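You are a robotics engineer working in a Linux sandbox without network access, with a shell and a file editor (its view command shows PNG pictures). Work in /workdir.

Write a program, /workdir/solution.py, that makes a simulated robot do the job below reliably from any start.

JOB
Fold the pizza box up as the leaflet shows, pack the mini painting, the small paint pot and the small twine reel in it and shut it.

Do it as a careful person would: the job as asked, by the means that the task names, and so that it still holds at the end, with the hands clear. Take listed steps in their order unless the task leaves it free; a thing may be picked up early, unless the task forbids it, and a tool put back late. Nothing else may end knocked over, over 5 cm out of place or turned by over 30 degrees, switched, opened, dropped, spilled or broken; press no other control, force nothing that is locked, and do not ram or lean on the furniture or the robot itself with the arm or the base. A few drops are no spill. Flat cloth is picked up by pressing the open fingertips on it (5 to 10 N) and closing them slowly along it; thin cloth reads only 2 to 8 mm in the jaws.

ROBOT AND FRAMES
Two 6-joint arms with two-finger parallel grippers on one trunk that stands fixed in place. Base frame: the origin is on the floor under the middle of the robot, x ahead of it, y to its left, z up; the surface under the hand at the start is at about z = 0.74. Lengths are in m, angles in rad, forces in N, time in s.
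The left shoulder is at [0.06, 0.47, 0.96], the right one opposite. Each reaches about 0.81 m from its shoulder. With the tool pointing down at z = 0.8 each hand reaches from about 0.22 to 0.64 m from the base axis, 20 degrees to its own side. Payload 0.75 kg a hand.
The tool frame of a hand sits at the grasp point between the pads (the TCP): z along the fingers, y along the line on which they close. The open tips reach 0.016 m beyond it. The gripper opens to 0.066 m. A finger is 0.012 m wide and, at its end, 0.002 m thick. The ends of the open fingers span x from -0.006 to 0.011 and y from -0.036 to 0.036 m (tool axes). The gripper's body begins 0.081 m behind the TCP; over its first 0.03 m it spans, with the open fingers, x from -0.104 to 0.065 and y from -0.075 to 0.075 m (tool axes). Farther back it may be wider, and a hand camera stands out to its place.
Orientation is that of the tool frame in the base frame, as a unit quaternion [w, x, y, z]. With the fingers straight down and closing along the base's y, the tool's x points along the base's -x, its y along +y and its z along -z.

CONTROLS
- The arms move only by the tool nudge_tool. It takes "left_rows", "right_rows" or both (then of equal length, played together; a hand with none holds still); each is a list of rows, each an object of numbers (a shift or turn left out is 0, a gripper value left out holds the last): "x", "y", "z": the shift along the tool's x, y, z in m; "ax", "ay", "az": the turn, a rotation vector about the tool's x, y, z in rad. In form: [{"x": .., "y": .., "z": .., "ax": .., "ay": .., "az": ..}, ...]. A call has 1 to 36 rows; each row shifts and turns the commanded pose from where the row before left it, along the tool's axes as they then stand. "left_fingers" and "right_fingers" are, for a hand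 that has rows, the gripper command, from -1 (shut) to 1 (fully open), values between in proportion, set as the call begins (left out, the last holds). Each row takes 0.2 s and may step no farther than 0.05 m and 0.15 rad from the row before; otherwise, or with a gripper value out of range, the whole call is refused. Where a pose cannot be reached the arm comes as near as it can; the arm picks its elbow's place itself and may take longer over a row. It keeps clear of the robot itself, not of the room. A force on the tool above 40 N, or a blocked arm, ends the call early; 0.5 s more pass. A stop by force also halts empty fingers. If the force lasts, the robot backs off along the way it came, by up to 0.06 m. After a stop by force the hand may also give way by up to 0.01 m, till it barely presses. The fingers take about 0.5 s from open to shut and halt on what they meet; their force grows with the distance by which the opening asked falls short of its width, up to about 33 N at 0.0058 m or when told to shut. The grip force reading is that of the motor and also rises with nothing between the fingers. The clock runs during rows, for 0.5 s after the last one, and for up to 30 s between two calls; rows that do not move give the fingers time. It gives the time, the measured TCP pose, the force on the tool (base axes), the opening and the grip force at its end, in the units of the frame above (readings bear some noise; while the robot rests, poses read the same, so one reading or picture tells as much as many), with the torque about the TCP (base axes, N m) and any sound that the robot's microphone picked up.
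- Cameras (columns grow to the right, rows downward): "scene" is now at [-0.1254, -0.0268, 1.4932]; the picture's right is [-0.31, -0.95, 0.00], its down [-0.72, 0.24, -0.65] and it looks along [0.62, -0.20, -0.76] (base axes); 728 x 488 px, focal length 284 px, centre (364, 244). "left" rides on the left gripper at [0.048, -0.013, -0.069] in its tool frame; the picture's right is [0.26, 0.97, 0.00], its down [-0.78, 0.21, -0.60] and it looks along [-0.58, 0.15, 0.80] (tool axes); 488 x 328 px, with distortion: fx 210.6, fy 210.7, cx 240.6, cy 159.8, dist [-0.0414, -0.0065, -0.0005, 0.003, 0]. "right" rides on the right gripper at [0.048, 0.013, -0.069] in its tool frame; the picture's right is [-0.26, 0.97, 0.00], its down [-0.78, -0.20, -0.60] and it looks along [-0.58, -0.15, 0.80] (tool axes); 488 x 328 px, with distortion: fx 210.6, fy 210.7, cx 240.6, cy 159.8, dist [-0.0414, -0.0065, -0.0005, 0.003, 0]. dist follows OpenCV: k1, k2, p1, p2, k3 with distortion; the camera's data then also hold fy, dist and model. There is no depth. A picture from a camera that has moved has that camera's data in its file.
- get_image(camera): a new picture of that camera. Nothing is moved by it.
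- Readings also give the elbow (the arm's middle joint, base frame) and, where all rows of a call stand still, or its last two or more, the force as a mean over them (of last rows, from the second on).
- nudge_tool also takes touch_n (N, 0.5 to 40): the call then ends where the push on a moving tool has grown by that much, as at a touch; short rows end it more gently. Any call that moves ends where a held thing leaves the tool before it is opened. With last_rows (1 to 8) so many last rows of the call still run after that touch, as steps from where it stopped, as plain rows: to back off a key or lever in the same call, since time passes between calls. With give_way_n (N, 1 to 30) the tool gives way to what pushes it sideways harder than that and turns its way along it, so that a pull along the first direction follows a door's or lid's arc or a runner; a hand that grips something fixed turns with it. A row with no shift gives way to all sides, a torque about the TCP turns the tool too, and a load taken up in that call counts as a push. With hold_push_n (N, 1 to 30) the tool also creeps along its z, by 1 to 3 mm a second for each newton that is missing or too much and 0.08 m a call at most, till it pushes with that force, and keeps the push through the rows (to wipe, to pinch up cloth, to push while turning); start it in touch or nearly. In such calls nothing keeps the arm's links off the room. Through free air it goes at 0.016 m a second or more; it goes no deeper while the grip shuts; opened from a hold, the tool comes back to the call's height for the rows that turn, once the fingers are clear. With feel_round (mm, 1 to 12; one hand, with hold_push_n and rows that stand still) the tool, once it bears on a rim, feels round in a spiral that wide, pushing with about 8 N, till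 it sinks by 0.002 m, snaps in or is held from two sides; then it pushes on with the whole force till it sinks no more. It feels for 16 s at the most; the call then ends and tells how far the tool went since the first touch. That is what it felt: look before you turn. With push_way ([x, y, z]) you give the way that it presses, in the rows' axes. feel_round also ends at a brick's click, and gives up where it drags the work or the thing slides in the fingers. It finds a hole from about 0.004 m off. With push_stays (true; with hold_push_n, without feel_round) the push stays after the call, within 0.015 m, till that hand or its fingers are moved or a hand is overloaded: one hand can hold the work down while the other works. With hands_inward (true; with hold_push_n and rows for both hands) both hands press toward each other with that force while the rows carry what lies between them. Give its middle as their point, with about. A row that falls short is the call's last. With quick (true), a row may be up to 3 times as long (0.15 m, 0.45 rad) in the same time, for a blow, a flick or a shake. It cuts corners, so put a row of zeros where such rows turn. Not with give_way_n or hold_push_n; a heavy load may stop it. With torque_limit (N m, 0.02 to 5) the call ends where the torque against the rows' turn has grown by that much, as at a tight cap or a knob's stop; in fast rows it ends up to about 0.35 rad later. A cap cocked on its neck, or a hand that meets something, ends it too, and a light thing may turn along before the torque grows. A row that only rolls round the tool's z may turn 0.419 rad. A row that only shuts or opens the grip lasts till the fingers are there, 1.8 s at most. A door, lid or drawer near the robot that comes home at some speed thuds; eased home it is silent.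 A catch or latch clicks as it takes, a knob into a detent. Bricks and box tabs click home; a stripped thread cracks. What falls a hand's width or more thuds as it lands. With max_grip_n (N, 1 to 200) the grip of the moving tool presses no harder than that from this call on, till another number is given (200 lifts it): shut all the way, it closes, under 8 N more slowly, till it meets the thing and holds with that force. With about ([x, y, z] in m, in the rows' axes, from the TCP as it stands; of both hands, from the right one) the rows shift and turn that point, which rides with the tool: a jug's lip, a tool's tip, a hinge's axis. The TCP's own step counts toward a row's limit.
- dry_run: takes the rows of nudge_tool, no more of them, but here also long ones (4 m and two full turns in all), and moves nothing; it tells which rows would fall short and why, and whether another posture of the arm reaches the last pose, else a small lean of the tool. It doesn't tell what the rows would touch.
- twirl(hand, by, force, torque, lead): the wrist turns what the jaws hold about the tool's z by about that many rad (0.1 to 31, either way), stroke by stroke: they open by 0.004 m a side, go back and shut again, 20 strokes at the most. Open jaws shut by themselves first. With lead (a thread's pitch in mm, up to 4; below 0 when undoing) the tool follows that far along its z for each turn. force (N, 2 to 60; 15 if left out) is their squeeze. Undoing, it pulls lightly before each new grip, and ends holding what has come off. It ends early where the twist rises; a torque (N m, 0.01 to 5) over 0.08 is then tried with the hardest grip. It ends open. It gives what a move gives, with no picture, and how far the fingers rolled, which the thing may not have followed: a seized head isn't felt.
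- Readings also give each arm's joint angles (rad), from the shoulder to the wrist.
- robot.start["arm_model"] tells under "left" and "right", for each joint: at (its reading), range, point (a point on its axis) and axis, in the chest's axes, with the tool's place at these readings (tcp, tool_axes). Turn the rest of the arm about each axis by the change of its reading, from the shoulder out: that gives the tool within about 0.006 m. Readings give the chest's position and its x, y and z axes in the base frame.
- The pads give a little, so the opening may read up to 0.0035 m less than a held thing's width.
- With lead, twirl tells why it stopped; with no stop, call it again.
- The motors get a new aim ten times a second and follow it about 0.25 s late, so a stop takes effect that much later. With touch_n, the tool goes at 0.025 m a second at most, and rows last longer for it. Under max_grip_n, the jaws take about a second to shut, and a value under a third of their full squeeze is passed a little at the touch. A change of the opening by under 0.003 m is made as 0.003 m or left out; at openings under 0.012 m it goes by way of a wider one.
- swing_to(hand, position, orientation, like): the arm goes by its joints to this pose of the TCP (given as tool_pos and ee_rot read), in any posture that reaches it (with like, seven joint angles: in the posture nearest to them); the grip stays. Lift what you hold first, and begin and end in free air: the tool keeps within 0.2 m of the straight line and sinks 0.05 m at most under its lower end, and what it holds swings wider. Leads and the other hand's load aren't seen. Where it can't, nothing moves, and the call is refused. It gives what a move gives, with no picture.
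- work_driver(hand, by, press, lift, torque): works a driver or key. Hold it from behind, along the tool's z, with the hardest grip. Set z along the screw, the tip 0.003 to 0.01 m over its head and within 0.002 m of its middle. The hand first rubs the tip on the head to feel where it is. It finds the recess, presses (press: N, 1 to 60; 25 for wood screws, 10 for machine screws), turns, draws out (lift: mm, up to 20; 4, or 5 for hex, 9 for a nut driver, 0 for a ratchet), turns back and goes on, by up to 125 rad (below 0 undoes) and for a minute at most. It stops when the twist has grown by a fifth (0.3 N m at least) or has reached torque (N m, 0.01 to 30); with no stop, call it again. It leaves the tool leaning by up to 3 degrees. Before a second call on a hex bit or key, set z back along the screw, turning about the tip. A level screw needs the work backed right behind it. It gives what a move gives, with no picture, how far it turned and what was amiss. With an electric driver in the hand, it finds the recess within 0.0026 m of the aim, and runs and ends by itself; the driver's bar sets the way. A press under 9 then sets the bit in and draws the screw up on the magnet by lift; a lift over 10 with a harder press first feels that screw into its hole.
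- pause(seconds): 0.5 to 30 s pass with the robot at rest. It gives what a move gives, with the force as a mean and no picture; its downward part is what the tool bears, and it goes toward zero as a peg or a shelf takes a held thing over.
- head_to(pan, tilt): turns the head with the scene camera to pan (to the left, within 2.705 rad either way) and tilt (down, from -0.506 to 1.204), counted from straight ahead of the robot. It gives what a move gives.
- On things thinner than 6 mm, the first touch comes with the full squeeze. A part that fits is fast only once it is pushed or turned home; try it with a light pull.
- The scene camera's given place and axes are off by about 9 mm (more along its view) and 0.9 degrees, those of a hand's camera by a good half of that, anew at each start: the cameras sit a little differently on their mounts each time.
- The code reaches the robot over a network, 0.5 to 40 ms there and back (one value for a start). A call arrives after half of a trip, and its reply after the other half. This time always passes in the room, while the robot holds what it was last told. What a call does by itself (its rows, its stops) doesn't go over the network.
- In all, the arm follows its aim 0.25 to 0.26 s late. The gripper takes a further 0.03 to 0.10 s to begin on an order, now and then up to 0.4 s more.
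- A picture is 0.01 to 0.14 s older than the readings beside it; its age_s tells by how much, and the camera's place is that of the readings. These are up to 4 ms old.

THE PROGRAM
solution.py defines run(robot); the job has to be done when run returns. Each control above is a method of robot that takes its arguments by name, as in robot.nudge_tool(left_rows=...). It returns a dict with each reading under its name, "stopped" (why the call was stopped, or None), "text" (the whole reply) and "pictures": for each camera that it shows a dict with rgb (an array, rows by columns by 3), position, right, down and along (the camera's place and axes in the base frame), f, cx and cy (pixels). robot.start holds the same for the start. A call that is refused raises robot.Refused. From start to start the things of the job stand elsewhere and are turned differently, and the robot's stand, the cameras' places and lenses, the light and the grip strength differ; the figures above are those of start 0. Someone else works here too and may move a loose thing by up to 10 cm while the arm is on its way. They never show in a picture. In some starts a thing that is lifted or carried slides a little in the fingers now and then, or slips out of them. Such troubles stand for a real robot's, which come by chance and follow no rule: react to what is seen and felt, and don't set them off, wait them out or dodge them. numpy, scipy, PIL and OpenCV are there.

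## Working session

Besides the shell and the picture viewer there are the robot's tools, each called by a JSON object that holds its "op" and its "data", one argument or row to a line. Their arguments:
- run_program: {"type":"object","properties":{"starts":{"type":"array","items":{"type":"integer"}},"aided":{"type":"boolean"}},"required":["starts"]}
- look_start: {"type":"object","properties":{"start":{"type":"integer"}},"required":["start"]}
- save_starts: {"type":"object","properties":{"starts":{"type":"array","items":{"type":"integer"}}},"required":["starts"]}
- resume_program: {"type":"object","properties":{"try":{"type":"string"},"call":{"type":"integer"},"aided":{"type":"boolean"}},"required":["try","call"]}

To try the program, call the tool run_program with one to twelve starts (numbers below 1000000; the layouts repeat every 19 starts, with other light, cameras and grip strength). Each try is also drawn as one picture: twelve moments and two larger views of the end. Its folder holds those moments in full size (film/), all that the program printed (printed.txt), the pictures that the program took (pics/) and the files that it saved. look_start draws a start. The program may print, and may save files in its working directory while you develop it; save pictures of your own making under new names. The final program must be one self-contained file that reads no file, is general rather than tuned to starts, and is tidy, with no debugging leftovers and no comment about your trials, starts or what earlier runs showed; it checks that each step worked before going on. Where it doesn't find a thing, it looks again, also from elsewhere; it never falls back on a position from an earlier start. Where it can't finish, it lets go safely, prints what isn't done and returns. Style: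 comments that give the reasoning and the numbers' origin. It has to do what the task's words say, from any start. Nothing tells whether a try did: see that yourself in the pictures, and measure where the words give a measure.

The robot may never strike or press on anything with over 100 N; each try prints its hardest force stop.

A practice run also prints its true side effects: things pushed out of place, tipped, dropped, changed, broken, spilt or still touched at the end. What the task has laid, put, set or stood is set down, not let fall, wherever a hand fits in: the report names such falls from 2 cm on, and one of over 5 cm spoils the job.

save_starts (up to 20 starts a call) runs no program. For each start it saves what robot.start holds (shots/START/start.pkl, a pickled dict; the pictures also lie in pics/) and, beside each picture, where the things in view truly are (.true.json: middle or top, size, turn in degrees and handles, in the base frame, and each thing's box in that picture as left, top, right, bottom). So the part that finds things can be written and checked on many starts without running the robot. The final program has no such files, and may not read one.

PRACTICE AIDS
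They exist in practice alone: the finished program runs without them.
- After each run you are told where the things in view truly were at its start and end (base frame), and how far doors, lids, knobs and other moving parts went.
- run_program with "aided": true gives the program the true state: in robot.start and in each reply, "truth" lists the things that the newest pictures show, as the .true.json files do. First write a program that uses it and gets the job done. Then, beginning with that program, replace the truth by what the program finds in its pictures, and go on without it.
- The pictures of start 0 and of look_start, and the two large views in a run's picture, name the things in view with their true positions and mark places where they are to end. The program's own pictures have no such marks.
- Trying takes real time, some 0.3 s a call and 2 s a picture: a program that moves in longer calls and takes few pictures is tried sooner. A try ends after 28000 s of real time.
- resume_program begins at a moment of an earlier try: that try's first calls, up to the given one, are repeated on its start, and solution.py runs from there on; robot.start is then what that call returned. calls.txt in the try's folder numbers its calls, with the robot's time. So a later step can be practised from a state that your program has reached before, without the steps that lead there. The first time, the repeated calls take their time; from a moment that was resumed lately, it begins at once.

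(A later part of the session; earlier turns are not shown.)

View /workdir/tmp/m.png

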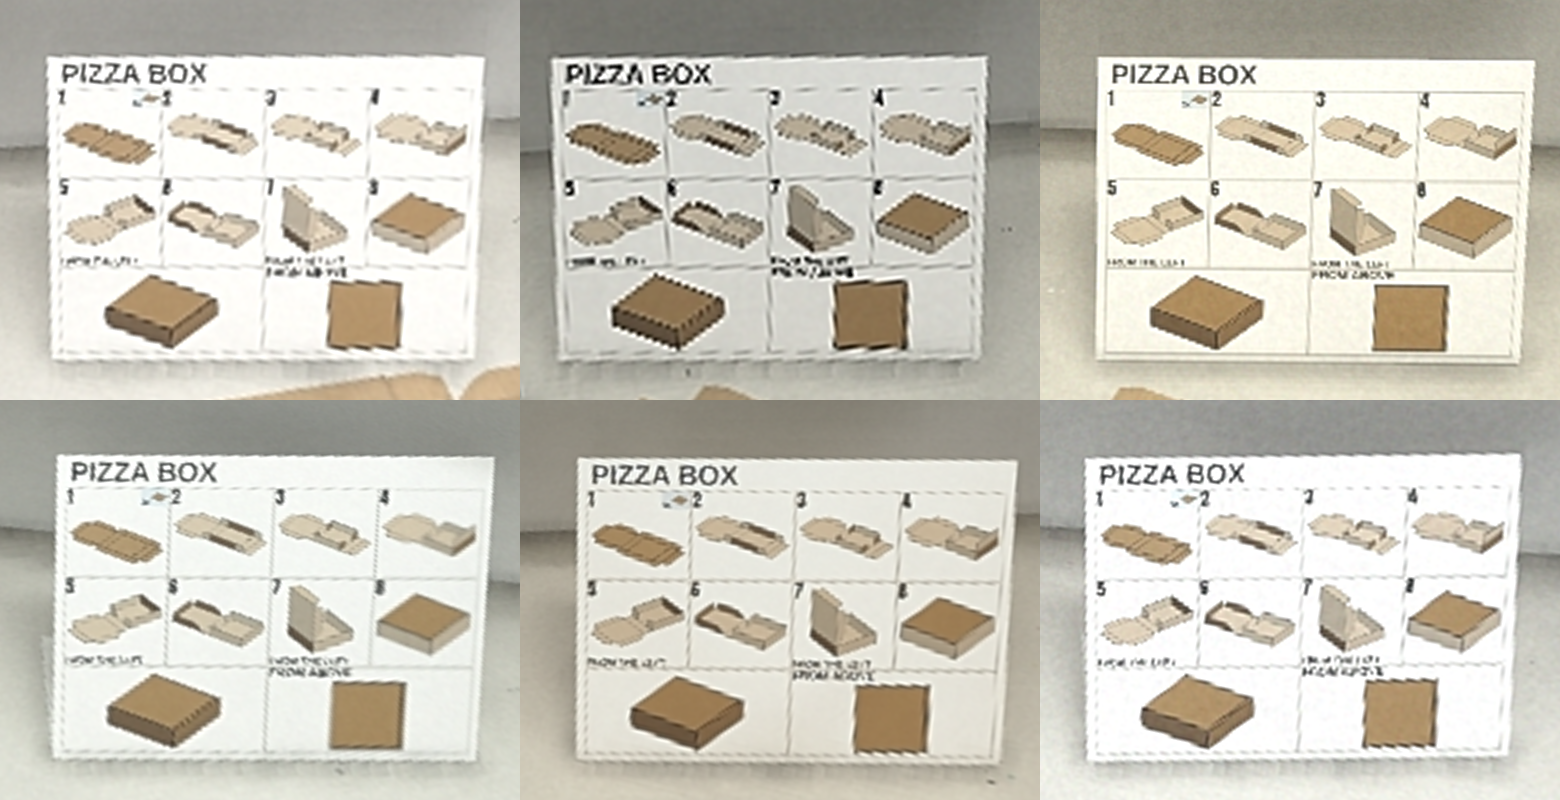

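```bash
cd /workdir; ls; wc -l src/*.py ops.py harness.py mk.py; cat mk.py; cat src/a_base.py
```

```text
__pycache__
bl.py
bl2.py
core.py
dev.py
harness.py
mk.py
mont.py
ops.py
pics
rig.py
runs
shots
solution.py
src
start0
t1.py
t2.py
t3.py
t4.py
t5.py
t6.py
t7.py
t8.py
tg.py
tk.py
tmp
tr.py
  142 src/a_base.py
  255 src/b_arm.py
  265 src/c_blank.py
   72 src/e_job.py
  318 ops.py
   89 harness.py
    2 mk.py
 1143 total
import glob
open('core.py','w').write(''.join(open(f).read() for f in sorted(glob.glob('src/*.py'))))
import itertools

import cv2
import numpy as np
from scipy.ndimage import map_coordinates
from scipy.optimize import least_squares
from scipy.spatial.transform import Rotation

MM = 0.001
TABLE = 0.74                    # height of the table top (given)
CARD = 0.003                    # thickness of the card
HANDS = ("left", "right")
UP = np.array([0.0, 0.0, 1.0])


class Stuck(Exception):
    """A step could not be done; the message says which."""


# ---------------------------------------------------------------- geometry

def unit(v):
    v = np.asarray(v, float)
    return v / (np.linalg.norm(v, axis=-1, keepdims=True) + 1e-12)


def rot(v):
    """Rotation matrix of a rotation vector."""
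    return cv2.Rodrigues(np.array(v, float))[0]


def rotvec(R):
    return Rotation.from_matrix(R).as_rotvec()


def rot_z(a):
    c, s = np.cos(a), np.sin(a)
    return np.array([[c, -s, 0], [s, c, 0], [0, 0, 1.0]])


def rot_y(a):
    c, s = np.cos(a), np.sin(a)
    return np.array([[c, 0, s], [0, 1.0, 0], [-s, 0, c]])


def wrap(a):
    return (a + np.pi) % (2 * np.pi) - np.pi


def sind(a):
    return np.sin(np.radians(a))


def cosd(a):
    return np.cos(np.radians(a))


def tool_axes(along, closing):
    """Orientation of a tool whose fingers point `along` and close on `closing`."""
    z = unit(along)
    y = unit(closing - z * np.dot(closing, z))
    return np.column_stack([np.cross(y, z), y, z])


DOWN = tool_axes(-UP, np.array([0.0, 1.0, 0.0]))


# ---------------------------------------------------------------- cameras

class Camera:
    """Pinhole camera with lens distortion; R's columns are right, down and along."""

    def __init__(self, R, t, lens):
        self.R, self.t, self.lens = R, t, lens

    @staticmethod
    def of(picture):
        axes = np.array([picture["right"], picture["down"], picture["along"]], float).T
        u, _, vt = np.linalg.svd(axes)
        lens = (picture["f"], picture.get("fy", picture["f"]), picture["cx"], picture["cy"],
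                *picture.get("dist", np.zeros(5)))
        return Camera(u @ vt, np.array(picture["position"], float), lens)

    def moved(self, x):
        """The camera shifted by x[:3] and turned by the rotation vector x[3:]."""
        return Camera(rot(x[3:]) @ self.R, self.t + x[:3], self.lens)

    def carried(self, p, R):
        """The camera, given in a frame, as seen from outside that frame (p, R)."""
        return Camera(R @ self.R, p + R @ self.t, self.lens)

    def depth(self, points):
        return (points - self.t) @ self.R[:, 2]

    def project(self, points):
        fx, fy, cx, cy, k1, k2, p1, p2, k3 = self.lens
        q = (np.asarray(points, float) - self.t) @ self.R
        z = np.maximum(q[..., 2], 1e-3)
        x, y = q[..., 0] / z, q[..., 1] / z
        r2 = np.minimum(x * x + y * y, 3.0)     # beyond this the lens polynomial folds back
        g = 1 + r2 * (k1 + r2 * (k2 + r2 * k3))
        return np.stack([fx * (x * g + 2 * p1 * x * y + p2 * (r2 + 2 * x * x)) + cx,
                         fy * (y * g + 2 * p2 * x * y + p1 * (r2 + 2 * y * y)) + cy], -1)

    def rays(self, pixels):
        fx, fy, cx, cy = self.lens[:4]
        K = np.array([[fx, 0, cx], [0, fy, cy], [0, 0, 1.0]])
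        pixels = np.asarray(pixels, float).reshape(-1, 1, 2)
        xy = cv2.undistortPoints(pixels, K, np.array(self.lens[4:], float))[:, 0]
        return np.column_stack([xy, np.ones(len(xy))]) @ self.R.T

    def on_level(self, pixels, z):
        """Where the pixels' rays meet the level plane at height z."""
        d = self.rays(pixels)
        return self.t + d * ((z - self.t[2]) / np.minimum(d[:, 2], -1e-3))[:, None]


def level_view(image, camera, xs, ys, z):
    """The picture resampled on the grid xs (rows) by ys (columns) at height z; NaN off the picture."""
    X, Y = np.meshgrid(xs, ys, indexing="ij")
    at = camera.project(np.stack([X, Y, np.full_like(X, z)], -1)).astype(np.float32)
    return cv2.remap(image.astype(np.float32), at[..., 0], at[..., 1], cv2.INTER_LINEAR,
                     borderMode=cv2.BORDER_CONSTANT, borderValue=(np.nan,) * 3)


def profiles(image, at, tangent, normal, steps):
    """Image values across edges: one row an edge point, averaged over 3 px along the edge."""
    xy = at[:, None] + normal[:, None] * steps[None, :, None]
    return sum(map_coordinates(image, [xy[..., 1] + k * tangent[:, 1:], xy[..., 0] + k * tangent[:, :1]],
                               order=1, mode="nearest") for k in (-1, 0, 1)) / 3


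def peaks(score, steps):
    """Place (to a fraction of a step) and height of each row's highest true peak."""
    inner = score[:, 1:-1]
    is_peak = (inner >= score[:, :-2]) & (inner >= score[:, 2:]) & (score[:, :-2] > 0) & (score[:, 2:] > 0)
    heights = np.where(is_peak, inner, 0)
    i = heights.argmax(1) + 1
    rows = np.arange(len(i))
    a, b, c = score[rows, i - 1], score[rows, i], score[rows, i + 1]
    fraction = np.clip(0.5 * (a - c) / np.minimum(a - 2 * b + c, -1e-9), -1, 1)
    return steps[i] + fraction * (steps[1] - steps[0]), heights[rows, i - 1]
```

```bash
cd /workdir; cat src/b_arm.py
```

```text
# ---------------------------------------------------------------- the arms

# Link lengths and joint ranges, read off robot.start["arm_model"] with all joints turned to 0.
UPPER_ARM = np.array([0.0595, 0.0, 0.3])
FOREARM = 0.3
WRIST_TO_TCP = 0.1997
JOINT_LOW = np.array([-3.054, -1.815, 0.035, -3.054, -1.832, -3.054])
JOINT_HIGH = np.array([3.054, 1.221, 3.106, 3.054, 2.199, 3.054])
STIFFNESS = np.array([50.0, 290.0, 240.0, 78.0, 45.0, 15.0])   # N m/rad, from pressing on the table
OPEN = 0.066                    # widest opening (given)
TIP = np.array([0.0027, 0.0, 0.017])    # middle of the fingertips in the tool frame

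# The three straight edges of a finger's outline in its hand's picture (tool frame, y counted
# from the finger's pad), triangulated from pictures at several openings: the outer edge, the tip
# and the inner edge.
FINGER_EDGES = np.array([[[14.88, 17.51, -20.0], [7.54, 2.41, 15.86]],
                         [[7.54, 0.10, 15.86], [-2.18, 0.10, 15.89]],
                         [[-2.18, 0.10, 15.89], [-14.98, 3.60, -20.0]]]) * MM


def finger_outline(width):
    """Points on both fingers' outlines, their edges' directions and the fingers' sides."""
    points, directions, sides = [], [], []
    for side in (1, -1):
        mirror = np.array([1, side, 1])
        for (a, b), n in zip(FINGER_EDGES, (10, 6, 10)):
            for s in np.linspace(0.15, 0.85, n):
                points.append((a + (b - a) * s) * mirror + [0, side * width / 2, 0])
                directions.append(unit(b - a) * mirror)
                sides.append(side)
    return np.array(points), np.array(directions), np.array(sides)


class Arm:
    """Kinematics of one arm, with the errors of its readings once they have been measured.

    Joints are counted waist, shoulder, elbow, forearm roll, wrist pitch, tool roll, all
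    right-handed (the left arm's readings count its rolls the other way round)."""

    def __init__(self, name, start):
        self.name = name
        self.sign = 1 if name == "right" else -1
        self.shoulder = np.array([0.06, -0.47 * self.sign, 0.96])
        self.offsets = np.zeros(6)      # true joint angles less their readings
        self.mount = np.zeros(6)        # the camera's true place on the hand less the given one
        self.read(start)
        p, R = self.forward(self.joints)
        seen = Camera.of(start["pictures"][name])
        self.given_camera = Camera(R.T @ seen.R, R.T @ (seen.t - p), seen.lens)
        self.aim = self.joints.copy()   # the joint angles last commanded
        self.goal = self.joints.copy()  # the true joint angles last asked for
        self.heading = np.zeros(6)      # the way each joint last turned
        self.lost = False               # after a stop the command is known only roughly

    def read(self, reply):
        j = reply[self.name + "_joint angles"]
        s = self.sign
        self.joints = np.array([s * j[0], j[1], j[3], s * j[4], j[5], s * j[6]])
        # The position is read five times finer than the joints' rounding gives it: use that.
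        missing = np.array(reply[self.name + "_tool_pos"]) - self.forward(self.joints)[0]
        self.joints[:3] += np.linalg.lstsq(self.jacobian(self.joints)[:, :3], missing, rcond=0.05)[0]
        self.width = reply[self.name + "_width"]

    def frames(self, q):
        waist = rot_z(q[0])
        upper = waist @ rot_y(q[1])
        fore = upper @ rot_y(q[2])
        elbow = self.shoulder + upper @ UPPER_ARM
        wrist = elbow + fore[:, 2] * FOREARM
        rolled = fore @ rot_z(q[3])
        hand = rolled @ rot_y(q[4]) @ rot_z(q[5])
        axes = np.array([UP, waist[:, 1], waist[:, 1], fore[:, 2], rolled[:, 1], hand[:, 2]])
        pivots = np.array([self.shoulder, self.shoulder, elbow, wrist, wrist, wrist])
        return wrist + hand[:, 2] * WRIST_TO_TCP, hand, axes, pivots

    def forward(self, q):
        return self.frames(q)[:2]

    def jacobian(self, q, point=np.zeros(3)):
        p, R, axes, pivots = self.frames(q)
        return np.cross(axes, p + R @ point - pivots).T

    def inverse(self, p, R):
        """True joint angles (elbow up, wrist bent down) for a tool pose, or None out of reach."""
        w = p - R[:, 2] * WRIST_TO_TCP - self.shoulder
        a, b = np.linalg.norm(UPPER_ARM), FOREARM
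        cosine = (w @ w - a * a - b * b) / (2 * a * b)
        if abs(cosine) >= 1:
            return None
        bend = np.arccos(cosine)
        crank = np.arctan2(UPPER_ARM[0], UPPER_ARM[2])
        waist = np.arctan2(w[1], w[0])
        shoulder = (np.arctan2(np.hypot(w[0], w[1]), w[2])
                    - np.arctan2(b * np.sin(bend), a + b * np.cos(bend)) - crank)
        elbow = bend + crank
        M = (rot_z(waist) @ rot_y(shoulder + elbow)).T @ R
        return np.array([waist, shoulder, elbow, np.arctan2(M[1, 2], M[0, 2]),
                         np.arccos(np.clip(M[2, 2], -1, 1)), np.arctan2(M[2, 1], -M[2, 0])])

    def ease(self, q):
        """How far (rad) a posture is from the joints' stops, a straight elbow and a straight wrist."""
        if q is None:
            return -1.0
        q = q - self.offsets
        return min((q - JOINT_LOW).min(), (JOINT_HIGH - q).min(), q[2] - 0.45, q[4] - 0.2)

    def pose(self):
        """Where the tool truly is."""
        return self.forward(self.joints + self.offsets)

    def camera(self, joints):
        return self.given_camera.moved(self.mount).carried(*self.forward(joints + self.offsets))

    def lag(self, q, heading):
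        """By how much the command has to lead the joints, as measured over a few hundred moves.

        Friction holds each joint back by a fixed angle; shoulder and elbow also sag and rub
        more the more weight they carry."""
        p, _, _, pivots = self.frames(q)
        out = np.hypot(*(np.array([pivots[2], pivots[3], p]) - self.shoulder)[:, :2].T)
        load = out @ [6.9, 7.8, 3.4]    # N m at the shoulder, from the links' weights
        sag = np.array([0, -0.0028 * load, -0.0053, 0, -0.001, 0])
        rub = np.array([0.0024, 0.0055 + 0.0012 * load, 0.0072, 0.0033, 0.0037, 0.003])
        return sag + rub * heading

    def pressing(self, p, R, point, force, before, most=32):
        """The posture that puts the tool's `point` at p, and the strain that pushes with force.

        The force reading includes the joints' friction, up to 25 N of it, and a call ends at
        40 N. So a hand that bears on something gets only half of its lead for friction, on the
        way from the posture `before`, and the push is cut to what keeps the reading at `most` N."""
        q = self.inverse(p - R @ point, R)
        if q is None:
            raise Stuck("the %s arm does not reach" % self.name)
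        J = self.jacobian(q, point)
        lead = (self.lag(q, self.new_heading(q - before)) - self.lag(q, 0)) / 2
        read = np.linalg.solve(np.vstack([J, self.frames(q)[2].T]).T, STIFFNESS * lead)[:3]
        shares = np.linspace(1, 0.3, 36)
        fits = np.linalg.norm(shares[:, None] * force + read, axis=1) <= most
        force = force * (shares[fits.argmax()] if fits.any() else shares[-1])
        return q, J.T @ force / STIFFNESS - lead

    def new_heading(self, turn):
        return np.where(np.abs(turn) > 0.0008, np.sign(turn), self.heading)


def hand_hull(width):
    """Points on the hand's outside (tool frame), from its given size and from side pictures."""
    points = []
    for z, x0, x1, thick in ((16, -2, 8, 2.4), (-2, -9, 11, 10), (-20, -15, 15, 17.5), (-45, -20, 34, 24),
                             (-75, -20, 34, 24)):
        points += [(x, s * (width / MM / 2 + t), z) for x in (x0, x1) for s in (1, -1) for t in (0, thick)]
    points += itertools.product((-22, 22), (-75, -35, 35, 75), (-81, -111))     # rail
    points += itertools.product((-104, -65), (-25, 25), (-81, -135))            # housing at its back
    points += itertools.product((40, 65), (-25, 25), (-58, -85))                # camera
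    points += itertools.product((-32, 32), (-32, 32), (-150, -190, -230))       # wrist
    return np.array(points) * MM


def between(start, end, step=0.02, turn=0.1):
    """Poses along a straight move, at most `step` m and `turn` rad apart, without the first."""
    (p0, R0), (p1, R1) = start, end
    way = rotvec(R1 @ R0.T)
    n = int(max(1, np.ceil(np.linalg.norm(p1 - p0) / step), np.ceil(np.linalg.norm(way) / turn)))
    return [(p0 + (p1 - p0) * i / n, rot(way * i / n) @ R0) for i in range(1, n + 1)]


class Hands:
    """Moves the true tools, by turning wished poses into rows for nudge_tool."""

    def __init__(self, robot):
        self.robot = robot
        self.arms = {name: Arm(name, robot.start) for name in HANDS}
        self.heard = ""

    def note(self, reply):
        for arm in self.arms.values():
            arm.read(reply)
        self.heard += reply["text"]
        return reply

    def shot(self, name):
        picture = self.robot.get_image(camera=name)["pictures"][name]
        arm = self.arms.get(name)
        return Shot(name, picture, arm.joints.copy(), arm.width) if arm else Shot(name, picture)

    def swing(self, arm, p, R):
        """The one move to an absolute pose: afterwards the commanded pose is known exactly."""
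        x, y, z, w = Rotation.from_matrix(R).as_quat()
        q = arm.inverse(p, R)
        like = [arm.sign * q[0], q[1], 0.0, q[2], arm.sign * q[3], q[4], arm.sign * q[5]]
        self.note(self.robot.swing_to(hand=arm.name, position=p.tolist(), orientation=[w, x, y, z],
                                      like=[float(a) for a in like]))
        arm.aim, arm.goal, arm.lost = q, arm.joints + arm.offsets, False

    def rows(self, arm, postures):
        """Rows that take the true joints through the postures, one list for each posture."""
        p0, R0 = arm.forward(arm.aim)
        groups = []
        for q in postures:
            q, strain = q if isinstance(q, tuple) else (q, np.zeros(6))
            arm.heading = arm.new_heading(q - arm.goal)
            arm.goal = q
            arm.aim = q + strain - arm.offsets + arm.lag(q, arm.heading)
            groups.append([])
            for p, R in between((p0, R0), arm.forward(arm.aim), 0.048, 0.145):
                values = np.r_[R0.T @ (p - p0), rotvec(R0.T @ R)]
                groups[-1].append(dict(zip(("x", "y", "z", "ax", "ay", "az"), values.tolist())))
                p0, R0 = p, R
        return groups

    def play(self, postures, widths=None, **options):
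        """Plays {arm: true postures} together, in step; widths are openings set at the start."""
        groups = {arm: self.rows(arm, qs) for arm, qs in postures.items()}
        rows = {arm: [] for arm in groups}
        for together in itertools.zip_longest(*groups.values(), fillvalue=[]):
            n = max(len(group) for group in together)
            for arm, group in zip(groups, together):
                rows[arm] += group + [{}] * (n - len(group))
        count = len(next(iter(rows.values())))
        fingers = {arm.name + "_fingers": float(np.clip(2 * w / OPEN - 1, -1, 1))
                   for arm, w in (widths or {}).items()}
        for first in range(0, count, 36):
            part = {arm.name + "_rows": r[first:first + 36] for arm, r in rows.items()}
            reply = self.note(self.robot.nudge_tool(**part, **fingers, **options))
            if reply["stopped"]:
                for arm in self.arms.values():      # a stop resets both hands' commands
                    arm.aim, arm.goal = arm.joints.copy(), arm.joints + arm.offsets
                    arm.heading, arm.lost = np.zeros(6), True
                return False
            for arm in rows:                        # what a row falls short by is dropped
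                arm.lost |= arm.name + " hand out of reach" in reply["text"]
        return True

    def postures(self, arm, poses, step=0.02, turn=0.1):
        """True postures along straight moves through the poses."""
        path, last = [], arm.forward(arm.goal)
        for pose in poses:
            path += between(last, pose, step, turn)
            last = pose
        postures = [arm.inverse(*pose) for pose in path]
        if any(q is None for q in postures):
            raise Stuck("the %s arm does not reach" % arm.name)
        return postures

    def move(self, arm, poses, width=None, step=0.02, turn=0.1, **options):
        """Straight moves through the poses, `step` m and `turn` rad a row."""
        widths = None if width is None else {arm: width}
        return self.play({arm: self.postures(arm, poses, step, turn)}, widths, **options)

    def grip(self, arm, width, **options):
        """Sets the opening and gives the fingers the second that they may need."""
        return self.play({arm: [arm.goal] * 3}, {arm: width}, **options)
```

```bash
cd /workdir; cat src/c_blank.py; cat src/e_job.py
```

```text
# ---------------------------------------------------------------- the box

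# The blank's panels in mm, measured on hand-camera pictures of the flat blank. The box's frame
# lies in the middle of its bottom: v (its y) points to the front wall, u (its x) to the side
# that is far from the robot. Each entry: parent, two points of the crease (walking from the
# first to the second, the panel lies to the left), outline.
def _panels():
    def whole(half):
        return half + [(-u, v) for u, v in reversed(half)]

    panels = {
        "bottom": (None, None, whole([(91.7, 96.4), (91.7, -96.4)])),
        "front": ("bottom", ((-90, 96.4), (90, 96.4)), whole([(92.7, 144.6), (92.7, 96.4)])),
        "top": ("front", ((-90, 144.6), (90, 144.6)), whole([(88.7, 150.6), (88.9, 144.6)])),
        "inner": ("top", ((-90, 150.6), (90, 150.6)),
                  whole([(34.5, 198.3), (34.5, 201.2), (67.5, 201.2), (67.5, 198.3), (86.2, 198.3),
                         (88.7, 150.6)])),
        "back": ("bottom", ((90, -96.4), (-90, -96.4)), whole([(92.0, -96.4), (92.0, -144.4)])),
        "lid": ("back", ((90, -144.4), (-90, -144.4)), whole([(87.0, -144.4), (87.0, -327.4)])),
        "flap": ("lid", ((90, -327.4), (-90, -327.4)), whole([(82.5, -327.4), (70.6, -367.6)])),
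    }
    far = {
        "side": ("bottom", ((91.7, 90), (91.7, -90)),
                 [(91.7, 92.9), (139.6, 92.9), (139.6, -92.9), (91.7, -92.9)]),
        "front ear": ("side", ((90, 92.9), (140, 92.9)),
                      [(94.8, 92.9), (94.8, 153.7), (128, 153.7), (137.8, 134.5), (137.8, 92.9)]),
        "back ear": ("side", ((140, -92.9), (90, -92.9)),
                     [(137.7, -92.9), (137.7, -128.6), (127.8, -148.2), (94.8, -148.2), (94.8, -92.9)]),
        "wing": ("lid", ((87, -150), (87, -320)),
                 [(87, -150.4), (98.4, -154.5), (111, -166.5), (120, -180), (127, -194.4), (127, -305.3),
                  (87, -321.4)]),
    }
    for name, (parent, crease, outline) in far.items():
        for end, s in (("far ", 1), ("near ", -1)):
            panels[end + name] = (end + parent if parent in far else parent,
                                  [(s * u, v) for u, v in crease][::s],
                                  [(s * u, v) for u, v in outline][::s])
    return panels


PANELS = _panels()


def flat_features():
    """Sample points on the flat blank's upper face: along its outline and along its creases.

    Returns points, directions in which the card lies to the right, and which are creases."""
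    outlines = [np.array(outline, np.float32) for _, _, outline in PANELS.values()]
    points, directions, creases = [], [], []

    def covered(q):
        return any(cv2.pointPolygonTest(o, (float(q[0]), float(q[1])), False) >= 0 for o in outlines)

    def walk(a, b):
        length = np.linalg.norm(b - a)
        return [a + (b - a) * s / length for s in np.arange(3, length - 2, 4)], unit(b - a)

    for outline in outlines:
        for a, b in zip(outline, np.roll(outline, -1, 0)):
            spots, d = walk(a, b)
            out = np.array([-d[1], d[0]])
            for q in spots:
                if not any(covered(q + out * k) for k in (1, 3, 5, 7)):
                    points.append(q), directions.append(d), creases.append(False)
    for name, (_, crease, _) in PANELS.items():
        if name not in ("bottom", "top", "inner"):      # the roll's two creases blur into one
            spots, d = walk(*np.array(crease, float))
            out = np.array([-d[1], d[0]])
            for q in spots:
                at_slot = name == "front" and 28 < abs(q[0]) < 73
                if not at_slot and all(covered(q + 4 * e) for e in (d, -d, out, -out)):
                    points.append(q), directions.append(d), creases.append(True)
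    lift = lambda a: np.column_stack([a, np.zeros(len(a))])
    return lift(np.array(points) * MM), lift(np.array(directions)), np.array(creases)


FLAT_POINTS, FLAT_DIRECTIONS, FLAT_CREASES = flat_features()


def flat_in_room(place, points):
    """Points of the flat blank's upper face in the base frame; place is (x, y, turn)."""
    return points @ rot_z(place[2]).T + [place[0], place[1], TABLE + CARD]


class Shot:
    """A picture, with its colours scaled so that the bare table reads (1, 1, 1)."""

    def __init__(self, name, picture, joints=None, width=None):
        self.name, self.joints, self.width = name, joints, width
        self.given = Camera.of(picture)
        raw = np.asarray(picture["rgb"], np.float32)
        self.rgb = raw / self.table_colour(raw)
        smooth = cv2.GaussianBlur(self.rgb, (0, 0), 0.65)
        self.light = smooth.mean(-1)
        self.brown = smooth[..., 0] - smooth[..., 2]    # card about 0.3, table 0, fingers 0

    def table_colour(self, raw):
        # Of the bright pixels that look onto the work area, the table's are the least brown
        # ones but for the bluish tray, which is darker.
        rows, cols = np.mgrid[2:raw.shape[0]:6, 2:raw.shape[1]:6].reshape(2, -1)
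        spots = self.given.on_level(np.column_stack([cols, rows]), TABLE)
        seen = raw[rows, cols]
        near = (spots[:, 0] > 0.15) & (spots[:, 0] < 0.75) & (np.abs(spots[:, 1] + 0.1) < 0.6)
        seen = seen[near] if near.sum() > 100 else seen
        seen = seen[seen.mean(1) > 0.7 * np.percentile(seen.mean(1), 90)]
        tint = np.log((seen[:, 0] + 1) / (seen[:, 2] + 1))
        return np.median(seen[tint < np.percentile(tint, 10) + 0.12], 0) + 1


def find_blank(shot, camera):
    """Rough place of the flat blank, by matching its shape on a top view. Also how well it fits."""
    cell = 0.004
    xs, ys = np.arange(-0.2, 1.0, cell), np.arange(-0.95, 0.65, cell)
    view = level_view(shot.rgb, camera, xs, ys, TABLE + CARD)
    with np.errstate(invalid="ignore", divide="ignore"):
        green, blue = view[..., 1] / view[..., 0], view[..., 2] / view[..., 0]
        lit = view.mean(-1) > 0.45
        card = lit & (blue > 0.5) & (blue < 0.84) & (green > 0.72) & (green < 0.93)
        votes = card.astype(np.float32) - (lit & (blue > 0.9))      # dark or unseen cells abstain
    half = 105
    best = (-np.inf, None)
    for turn in np.radians(np.arange(-60, 61, 2)):
        shape = np.zeros((2 * half + 1,) * 2, np.uint8)
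        for _, _, outline in PANELS.values():
            corners = np.array(outline) * MM @ rot_z(turn)[:2, :2].T / cell + half
            cv2.fillPoly(shape, [np.round(corners[:, ::-1] * 16).astype(np.int32)], 1, shift=4)
        ring = cv2.dilate(shape, np.ones((7, 7), np.uint8)) - shape
        score = cv2.matchTemplate(votes, shape.astype(np.float32) - ring, cv2.TM_CCORR) / shape.sum()
        i, j = np.unravel_index(score.argmax(), score.shape)
        if score[i, j] > best[0]:
            best = (score[i, j], np.array([xs[i + half], ys[j + half], turn]))
    return best[1], best[0]


def edge_frames(camera, points, directions):
    """Pixels of edge points, with each edge's direction and normal in the picture."""
    at = camera.project(points)
    tangent = unit(camera.project(points + directions * MM) - at)
    return at, tangent, np.column_stack([tangent[:, 1], -tangent[:, 0]])


def in_picture(shot, at, margin=3):
    rows, cols = shot.light.shape
    return ((at > margin) & (at < np.array([cols, rows]) - 1 - margin)).all(-1)


def match_flat(shot, camera, place, reach):
    """Finds the flat blank's outline and creases within `reach` px of where they are expected.

    Returns the model points found, the pixels where they lie and the edges' normals there."""
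    points = flat_in_room(place, FLAT_POINTS)
    at, tangent, normal = edge_frames(camera, points, FLAT_DIRECTIONS @ rot_z(place[2]).T)
    use = in_picture(shot, at) & (camera.depth(points) > 0.02)
    if reach > 8 or shot.name == "scene":       # creases are faint: trust them only when close
        use &= ~FLAT_CREASES
    at, tangent, normal, crease = at[use], tangent[use], normal[use], FLAT_CREASES[use]
    steps = np.arange(-reach - 4, reach + 4.1, 0.5)
    brown = profiles(shot.brown, at, tangent, normal, steps)
    light = profiles(shot.light, at, tangent, normal, steps)
    flanks = np.minimum(light[:, :-16], light[:, 16:])
    outline = brown[:, 6:-10] - brown[:, 10:-6]
    valley = 3 * (flanks - light[:, 8:-8]) * (np.minimum(brown[:, :-16], brown[:, 16:]) > 0.13)
    shift, height = peaks(np.where(crease[:, None], valley, outline) * (flanks > 0.4), steps[8:-8])
    found = height > 0.07
    return FLAT_POINTS[use][found], (at + normal * shift[:, None])[found], normal[found]


def match_fingers(shot, camera, reach):
    """Finds the hand's own fingers (dark on light); camera is given in the tool frame."""
    points, directions, sides = finger_outline(shot.width)
    at, tangent, normal = edge_frames(camera, points, directions)
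    normal = -normal * sides[:, None]
    steps = np.arange(-reach - 2, reach + 2.1, 0.5)
    light = profiles(shot.light, at, tangent, normal, steps)
    shift, height = peaks((light[:, 6:-2] - light[:, 2:-6]) * (light[:, :-8] < 0.45), steps[4:-4])
    found = height > 0.12
    return points[found], (at + normal * shift[:, None])[found], normal[found]


def misfit(camera, points, pixels, normals):
    return ((camera.project(points) - pixels) * normals).sum(1)


def robust_fit(residuals, start, scale, steps=12):
    """Gauss-Newton steps with Cauchy weights. residuals(x) gives (measurements, priors)."""
    x = np.array(start, float)
    for _ in range(steps):
        r, prior = residuals(x)
        weights = np.r_[1 / np.sqrt(1 + (r / scale) ** 2), np.ones(len(prior))]
        now = np.r_[r, prior]
        J = np.column_stack([np.concatenate(residuals(x + d)) - now for d in np.eye(len(x)) * 1e-5]) / 1e-5
        step = np.linalg.lstsq(J * weights[:, None], -now * weights, rcond=None)[0]
        x += step
        if np.abs(step).max() < 2e-5:
            break
    return x


def fit_camera_to_blank(shot, camera, place, reaches):
    """The camera's pose as the flat blank shows it, and the number of edge points that agree."""
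    for reach in reaches:
        points, pixels, normals = match_flat(shot, camera, place, reach)
        points = flat_in_room(place, points)
        spread = np.r_[[0.02] * 3, [0.1] * 3] / max(1, reach / 4)
        camera = camera.moved(robust_fit(
            lambda x: (misfit(camera.moved(x), points, pixels, normals), x / spread),
            np.zeros(6), max(0.4, reach / 6), 6))
    return camera, int((np.abs(misfit(camera, points, pixels, normals)) < 0.7).sum())


def fit_mount(arm, shots):
    """Where the hand's camera sits, as the fingers in its pictures show it."""
    best = (-1, None)
    for dx, dy in ((0, 0), (5, 0), (-5, 0), (0, 5), (0, -5)):
        x = np.array([dx, dy, 0, 0, 0, 0]) * MM
        for reach in (20, 10, 5, 2):
            found = [match_fingers(s, arm.given_camera.moved(x), reach) for s in shots]
            found = [np.concatenate(part) for part in zip(*found)]
            x = robust_fit(lambda x: (misfit(arm.given_camera.moved(x), *found), x / MOUNT_SPREAD),
                           x, max(0.4, reach / 6), 6)
        agree = int((np.abs(misfit(arm.given_camera.moved(x), *found)) < 0.7).sum())
        if agree > best[0]:
            best = (agree, x)
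    return best[1]


# Expected errors (given: about 9 mm and 0.9 degrees for the scene camera, half of that for a
# hand's, 2 to 6 degrees for the hand), per pixel of misfit.
SCENE_SPREAD = np.r_[[0.009] * 3, [0.016] * 3]
MOUNT_SPREAD = SCENE_SPREAD * 0.6
JOINT_SPREAD = np.array([0.03, 0.015, 0.015, 0.06, 0.06, 0.06])


def calibrate(arms, scene_shot, scene_error, place, hand_shots):
    """Fits the blank's place, the scene camera and both arms' errors to all pictures at once.

    hand_shots holds (shot, camera as the blank shows it). Sets the arms' errors and returns
    the scene camera's error and the blank's place."""
    used = [arm for arm in arms.values() if any(s.name == arm.name for s, _ in hand_shots)]
    views = [(s, match_flat(s, camera, at, 2)) for s, (camera, at) in hand_shots]
    fingers = {arm.name: [np.concatenate(part) for part in zip(*[
        match_fingers(s, arm.given_camera.moved(arm.mount), 2)
        for s, _ in hand_shots if s.name == arm.name])] for arm in used}
    from_above = match_flat(scene_shot, scene_shot.given.moved(scene_error), place, 2)

    def residuals(x):
        place, scene = x[:3], x[3:9]
        r = [misfit(scene_shot.given.moved(scene), flat_in_room(place, from_above[0]), *from_above[1:])]
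        prior = [scene / SCENE_SPREAD]
        for arm, own in zip(used, x[9:].reshape(-1, 12)):
            arm.offsets, arm.mount = own[:6], own[6:]
            r.append(2 * misfit(arm.given_camera.moved(arm.mount), *fingers[arm.name]))
            prior += [arm.offsets / JOINT_SPREAD, arm.mount / MOUNT_SPREAD]
        # Each picture's points share the play of the joints, so they count as far fewer.
        r += [0.4 * misfit(arms[s.name].camera(s.joints), flat_in_room(place, points[::2]),
                           pixels[::2], normals[::2]) for s, (points, pixels, normals) in views]
        return np.concatenate(r), np.concatenate(prior)

    x = np.concatenate([place, scene_error] + [np.r_[arm.offsets, arm.mount] for arm in used])
    for scale in (5, 0.6):
        x = robust_fit(residuals, x, scale, 5)
    error = np.median(np.abs(residuals(x)[0]))
    return x[3:9], x[:3], error


# ---------------------------------------------------------------- the job

PARK = {"left": np.array([0.28, 0.50, 1.03]), "right": np.array([0.28, -0.55, 1.03])}


class Job(Hands):

    def survey_postures(self, arm, count):
        """Postures, as unlike as can be, from which the arm's camera sees much of the blank."""
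        outline = flat_in_room(self.place, FLAT_POINTS[~FLAT_CREASES])
        found = []
        for turn, lean, way, x, y, z in itertools.product(
                np.radians(range(-120, 121, 60)), (0.15, 0.55), np.radians(range(0, 360, 60)),
                (0.31, 0.38), self.place[1] + np.array([-0.12, 0.04, 0.2]), (0.84, 0.9)):
            p = np.array([x, y, z])
            R = rot(lean * np.array([np.cos(way), np.sin(way), 0])) @ rot_z(turn) @ DOWN
            q = arm.inverse(p, R)
            hull = hand_hull(OPEN) @ R.T + p
            # The leaflet stands no nearer than x = 0.46 and leans back; the base plate ends at 0.2.
            clear = (hull[:, 0] < 0.44 + 0.3 * (hull[:, 2] - TABLE)).all() and hull[:, 0].min() > 0.22
            if arm.ease(q) < 0.1 or abs(q[3]) > 1.0 or not clear:
                continue
            camera = arm.given_camera.carried(p, R)
            at = camera.project(outline)
            # The fingers fill the picture's lower corners.
            lowest = np.where(np.abs(at[:, 0] - 240) < 80, 310, 130)
            seen = (at > 10).all(1) & (at[:, 0] < 478) & (at[:, 1] < lowest)
            found.append((np.sum(seen / np.linalg.norm(outline - camera.t, axis=1)), q))
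        found.sort(key=lambda entry: -entry[0])
        good = [q for _, q in found[:max(count * 4, len(found) // 4)]]
        chosen = good[:1]
        while len(chosen) < min(count, len(good)):
            chosen.append(max(good, key=lambda q: min(np.linalg.norm((q - c) * [2, 1, 1, 2, 2, 0.5])
                                                      for c in chosen)))
        return sorted(chosen, key=lambda q: q[5])

    def travel(self, arm, q, width=None):
        """By the joints to a posture in free air."""
        n = int(max(1, np.ceil(np.abs((q - arm.goal) / [1, 1, 1, 1.6, 1.6, 2]).max() / 0.06)))
        path = [arm.goal + (q - arm.goal) * i / n for i in range(1, n + 1)]
        return self.play({arm: path + [q]}, None if width is None else {arm: width})

    def survey(self):
        """Finds the blank, and measures on it the errors of the cameras and the joint readings."""
        for arm in self.arms.values():
            self.swing(arm, PARK[arm.name], DOWN)
        above = self.shot("scene")
        self.place, _ = find_blank(above, above.given)
        camera, _ = fit_camera_to_blank(above, above.given, self.place, (6, 3, 2))
        self.scene_error = np.r_[camera.t - above.given.t, rotvec(camera.R @ above.given.R.T)]
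        views = []
        for arm in (self.arms["right"], self.arms["left"]):
            shots = []
            for q in self.survey_postures(arm, 7):
                self.travel(arm, q)
                shots.append(self.shot(arm.name))
            self.travel(arm, arm.inverse(PARK[arm.name], DOWN))
            arm.mount = fit_mount(arm, shots)
            for shot in shots:
                camera = arm.camera(shot.joints)
                fits = [fit_camera_to_blank(shot, camera.moved(np.r_[0, 0, 0, 0, 0, turn]), self.place,
                                            (30, 16, 8, 4, 2)) for turn in (0, -0.07, 0.07)]
                camera, agree = max(fits, key=lambda fit: fit[1])
                print(arm.name, agree, end="; ")
                if agree > 80:
                    views.append((shot, (camera, self.place)))
        self.scene_error, self.place, error = calibrate(self.arms, above, self.scene_error, self.place, views)
        for arm in self.arms.values():
            arm.goal = arm.joints + arm.offsets
        print("calibrated", error)
```

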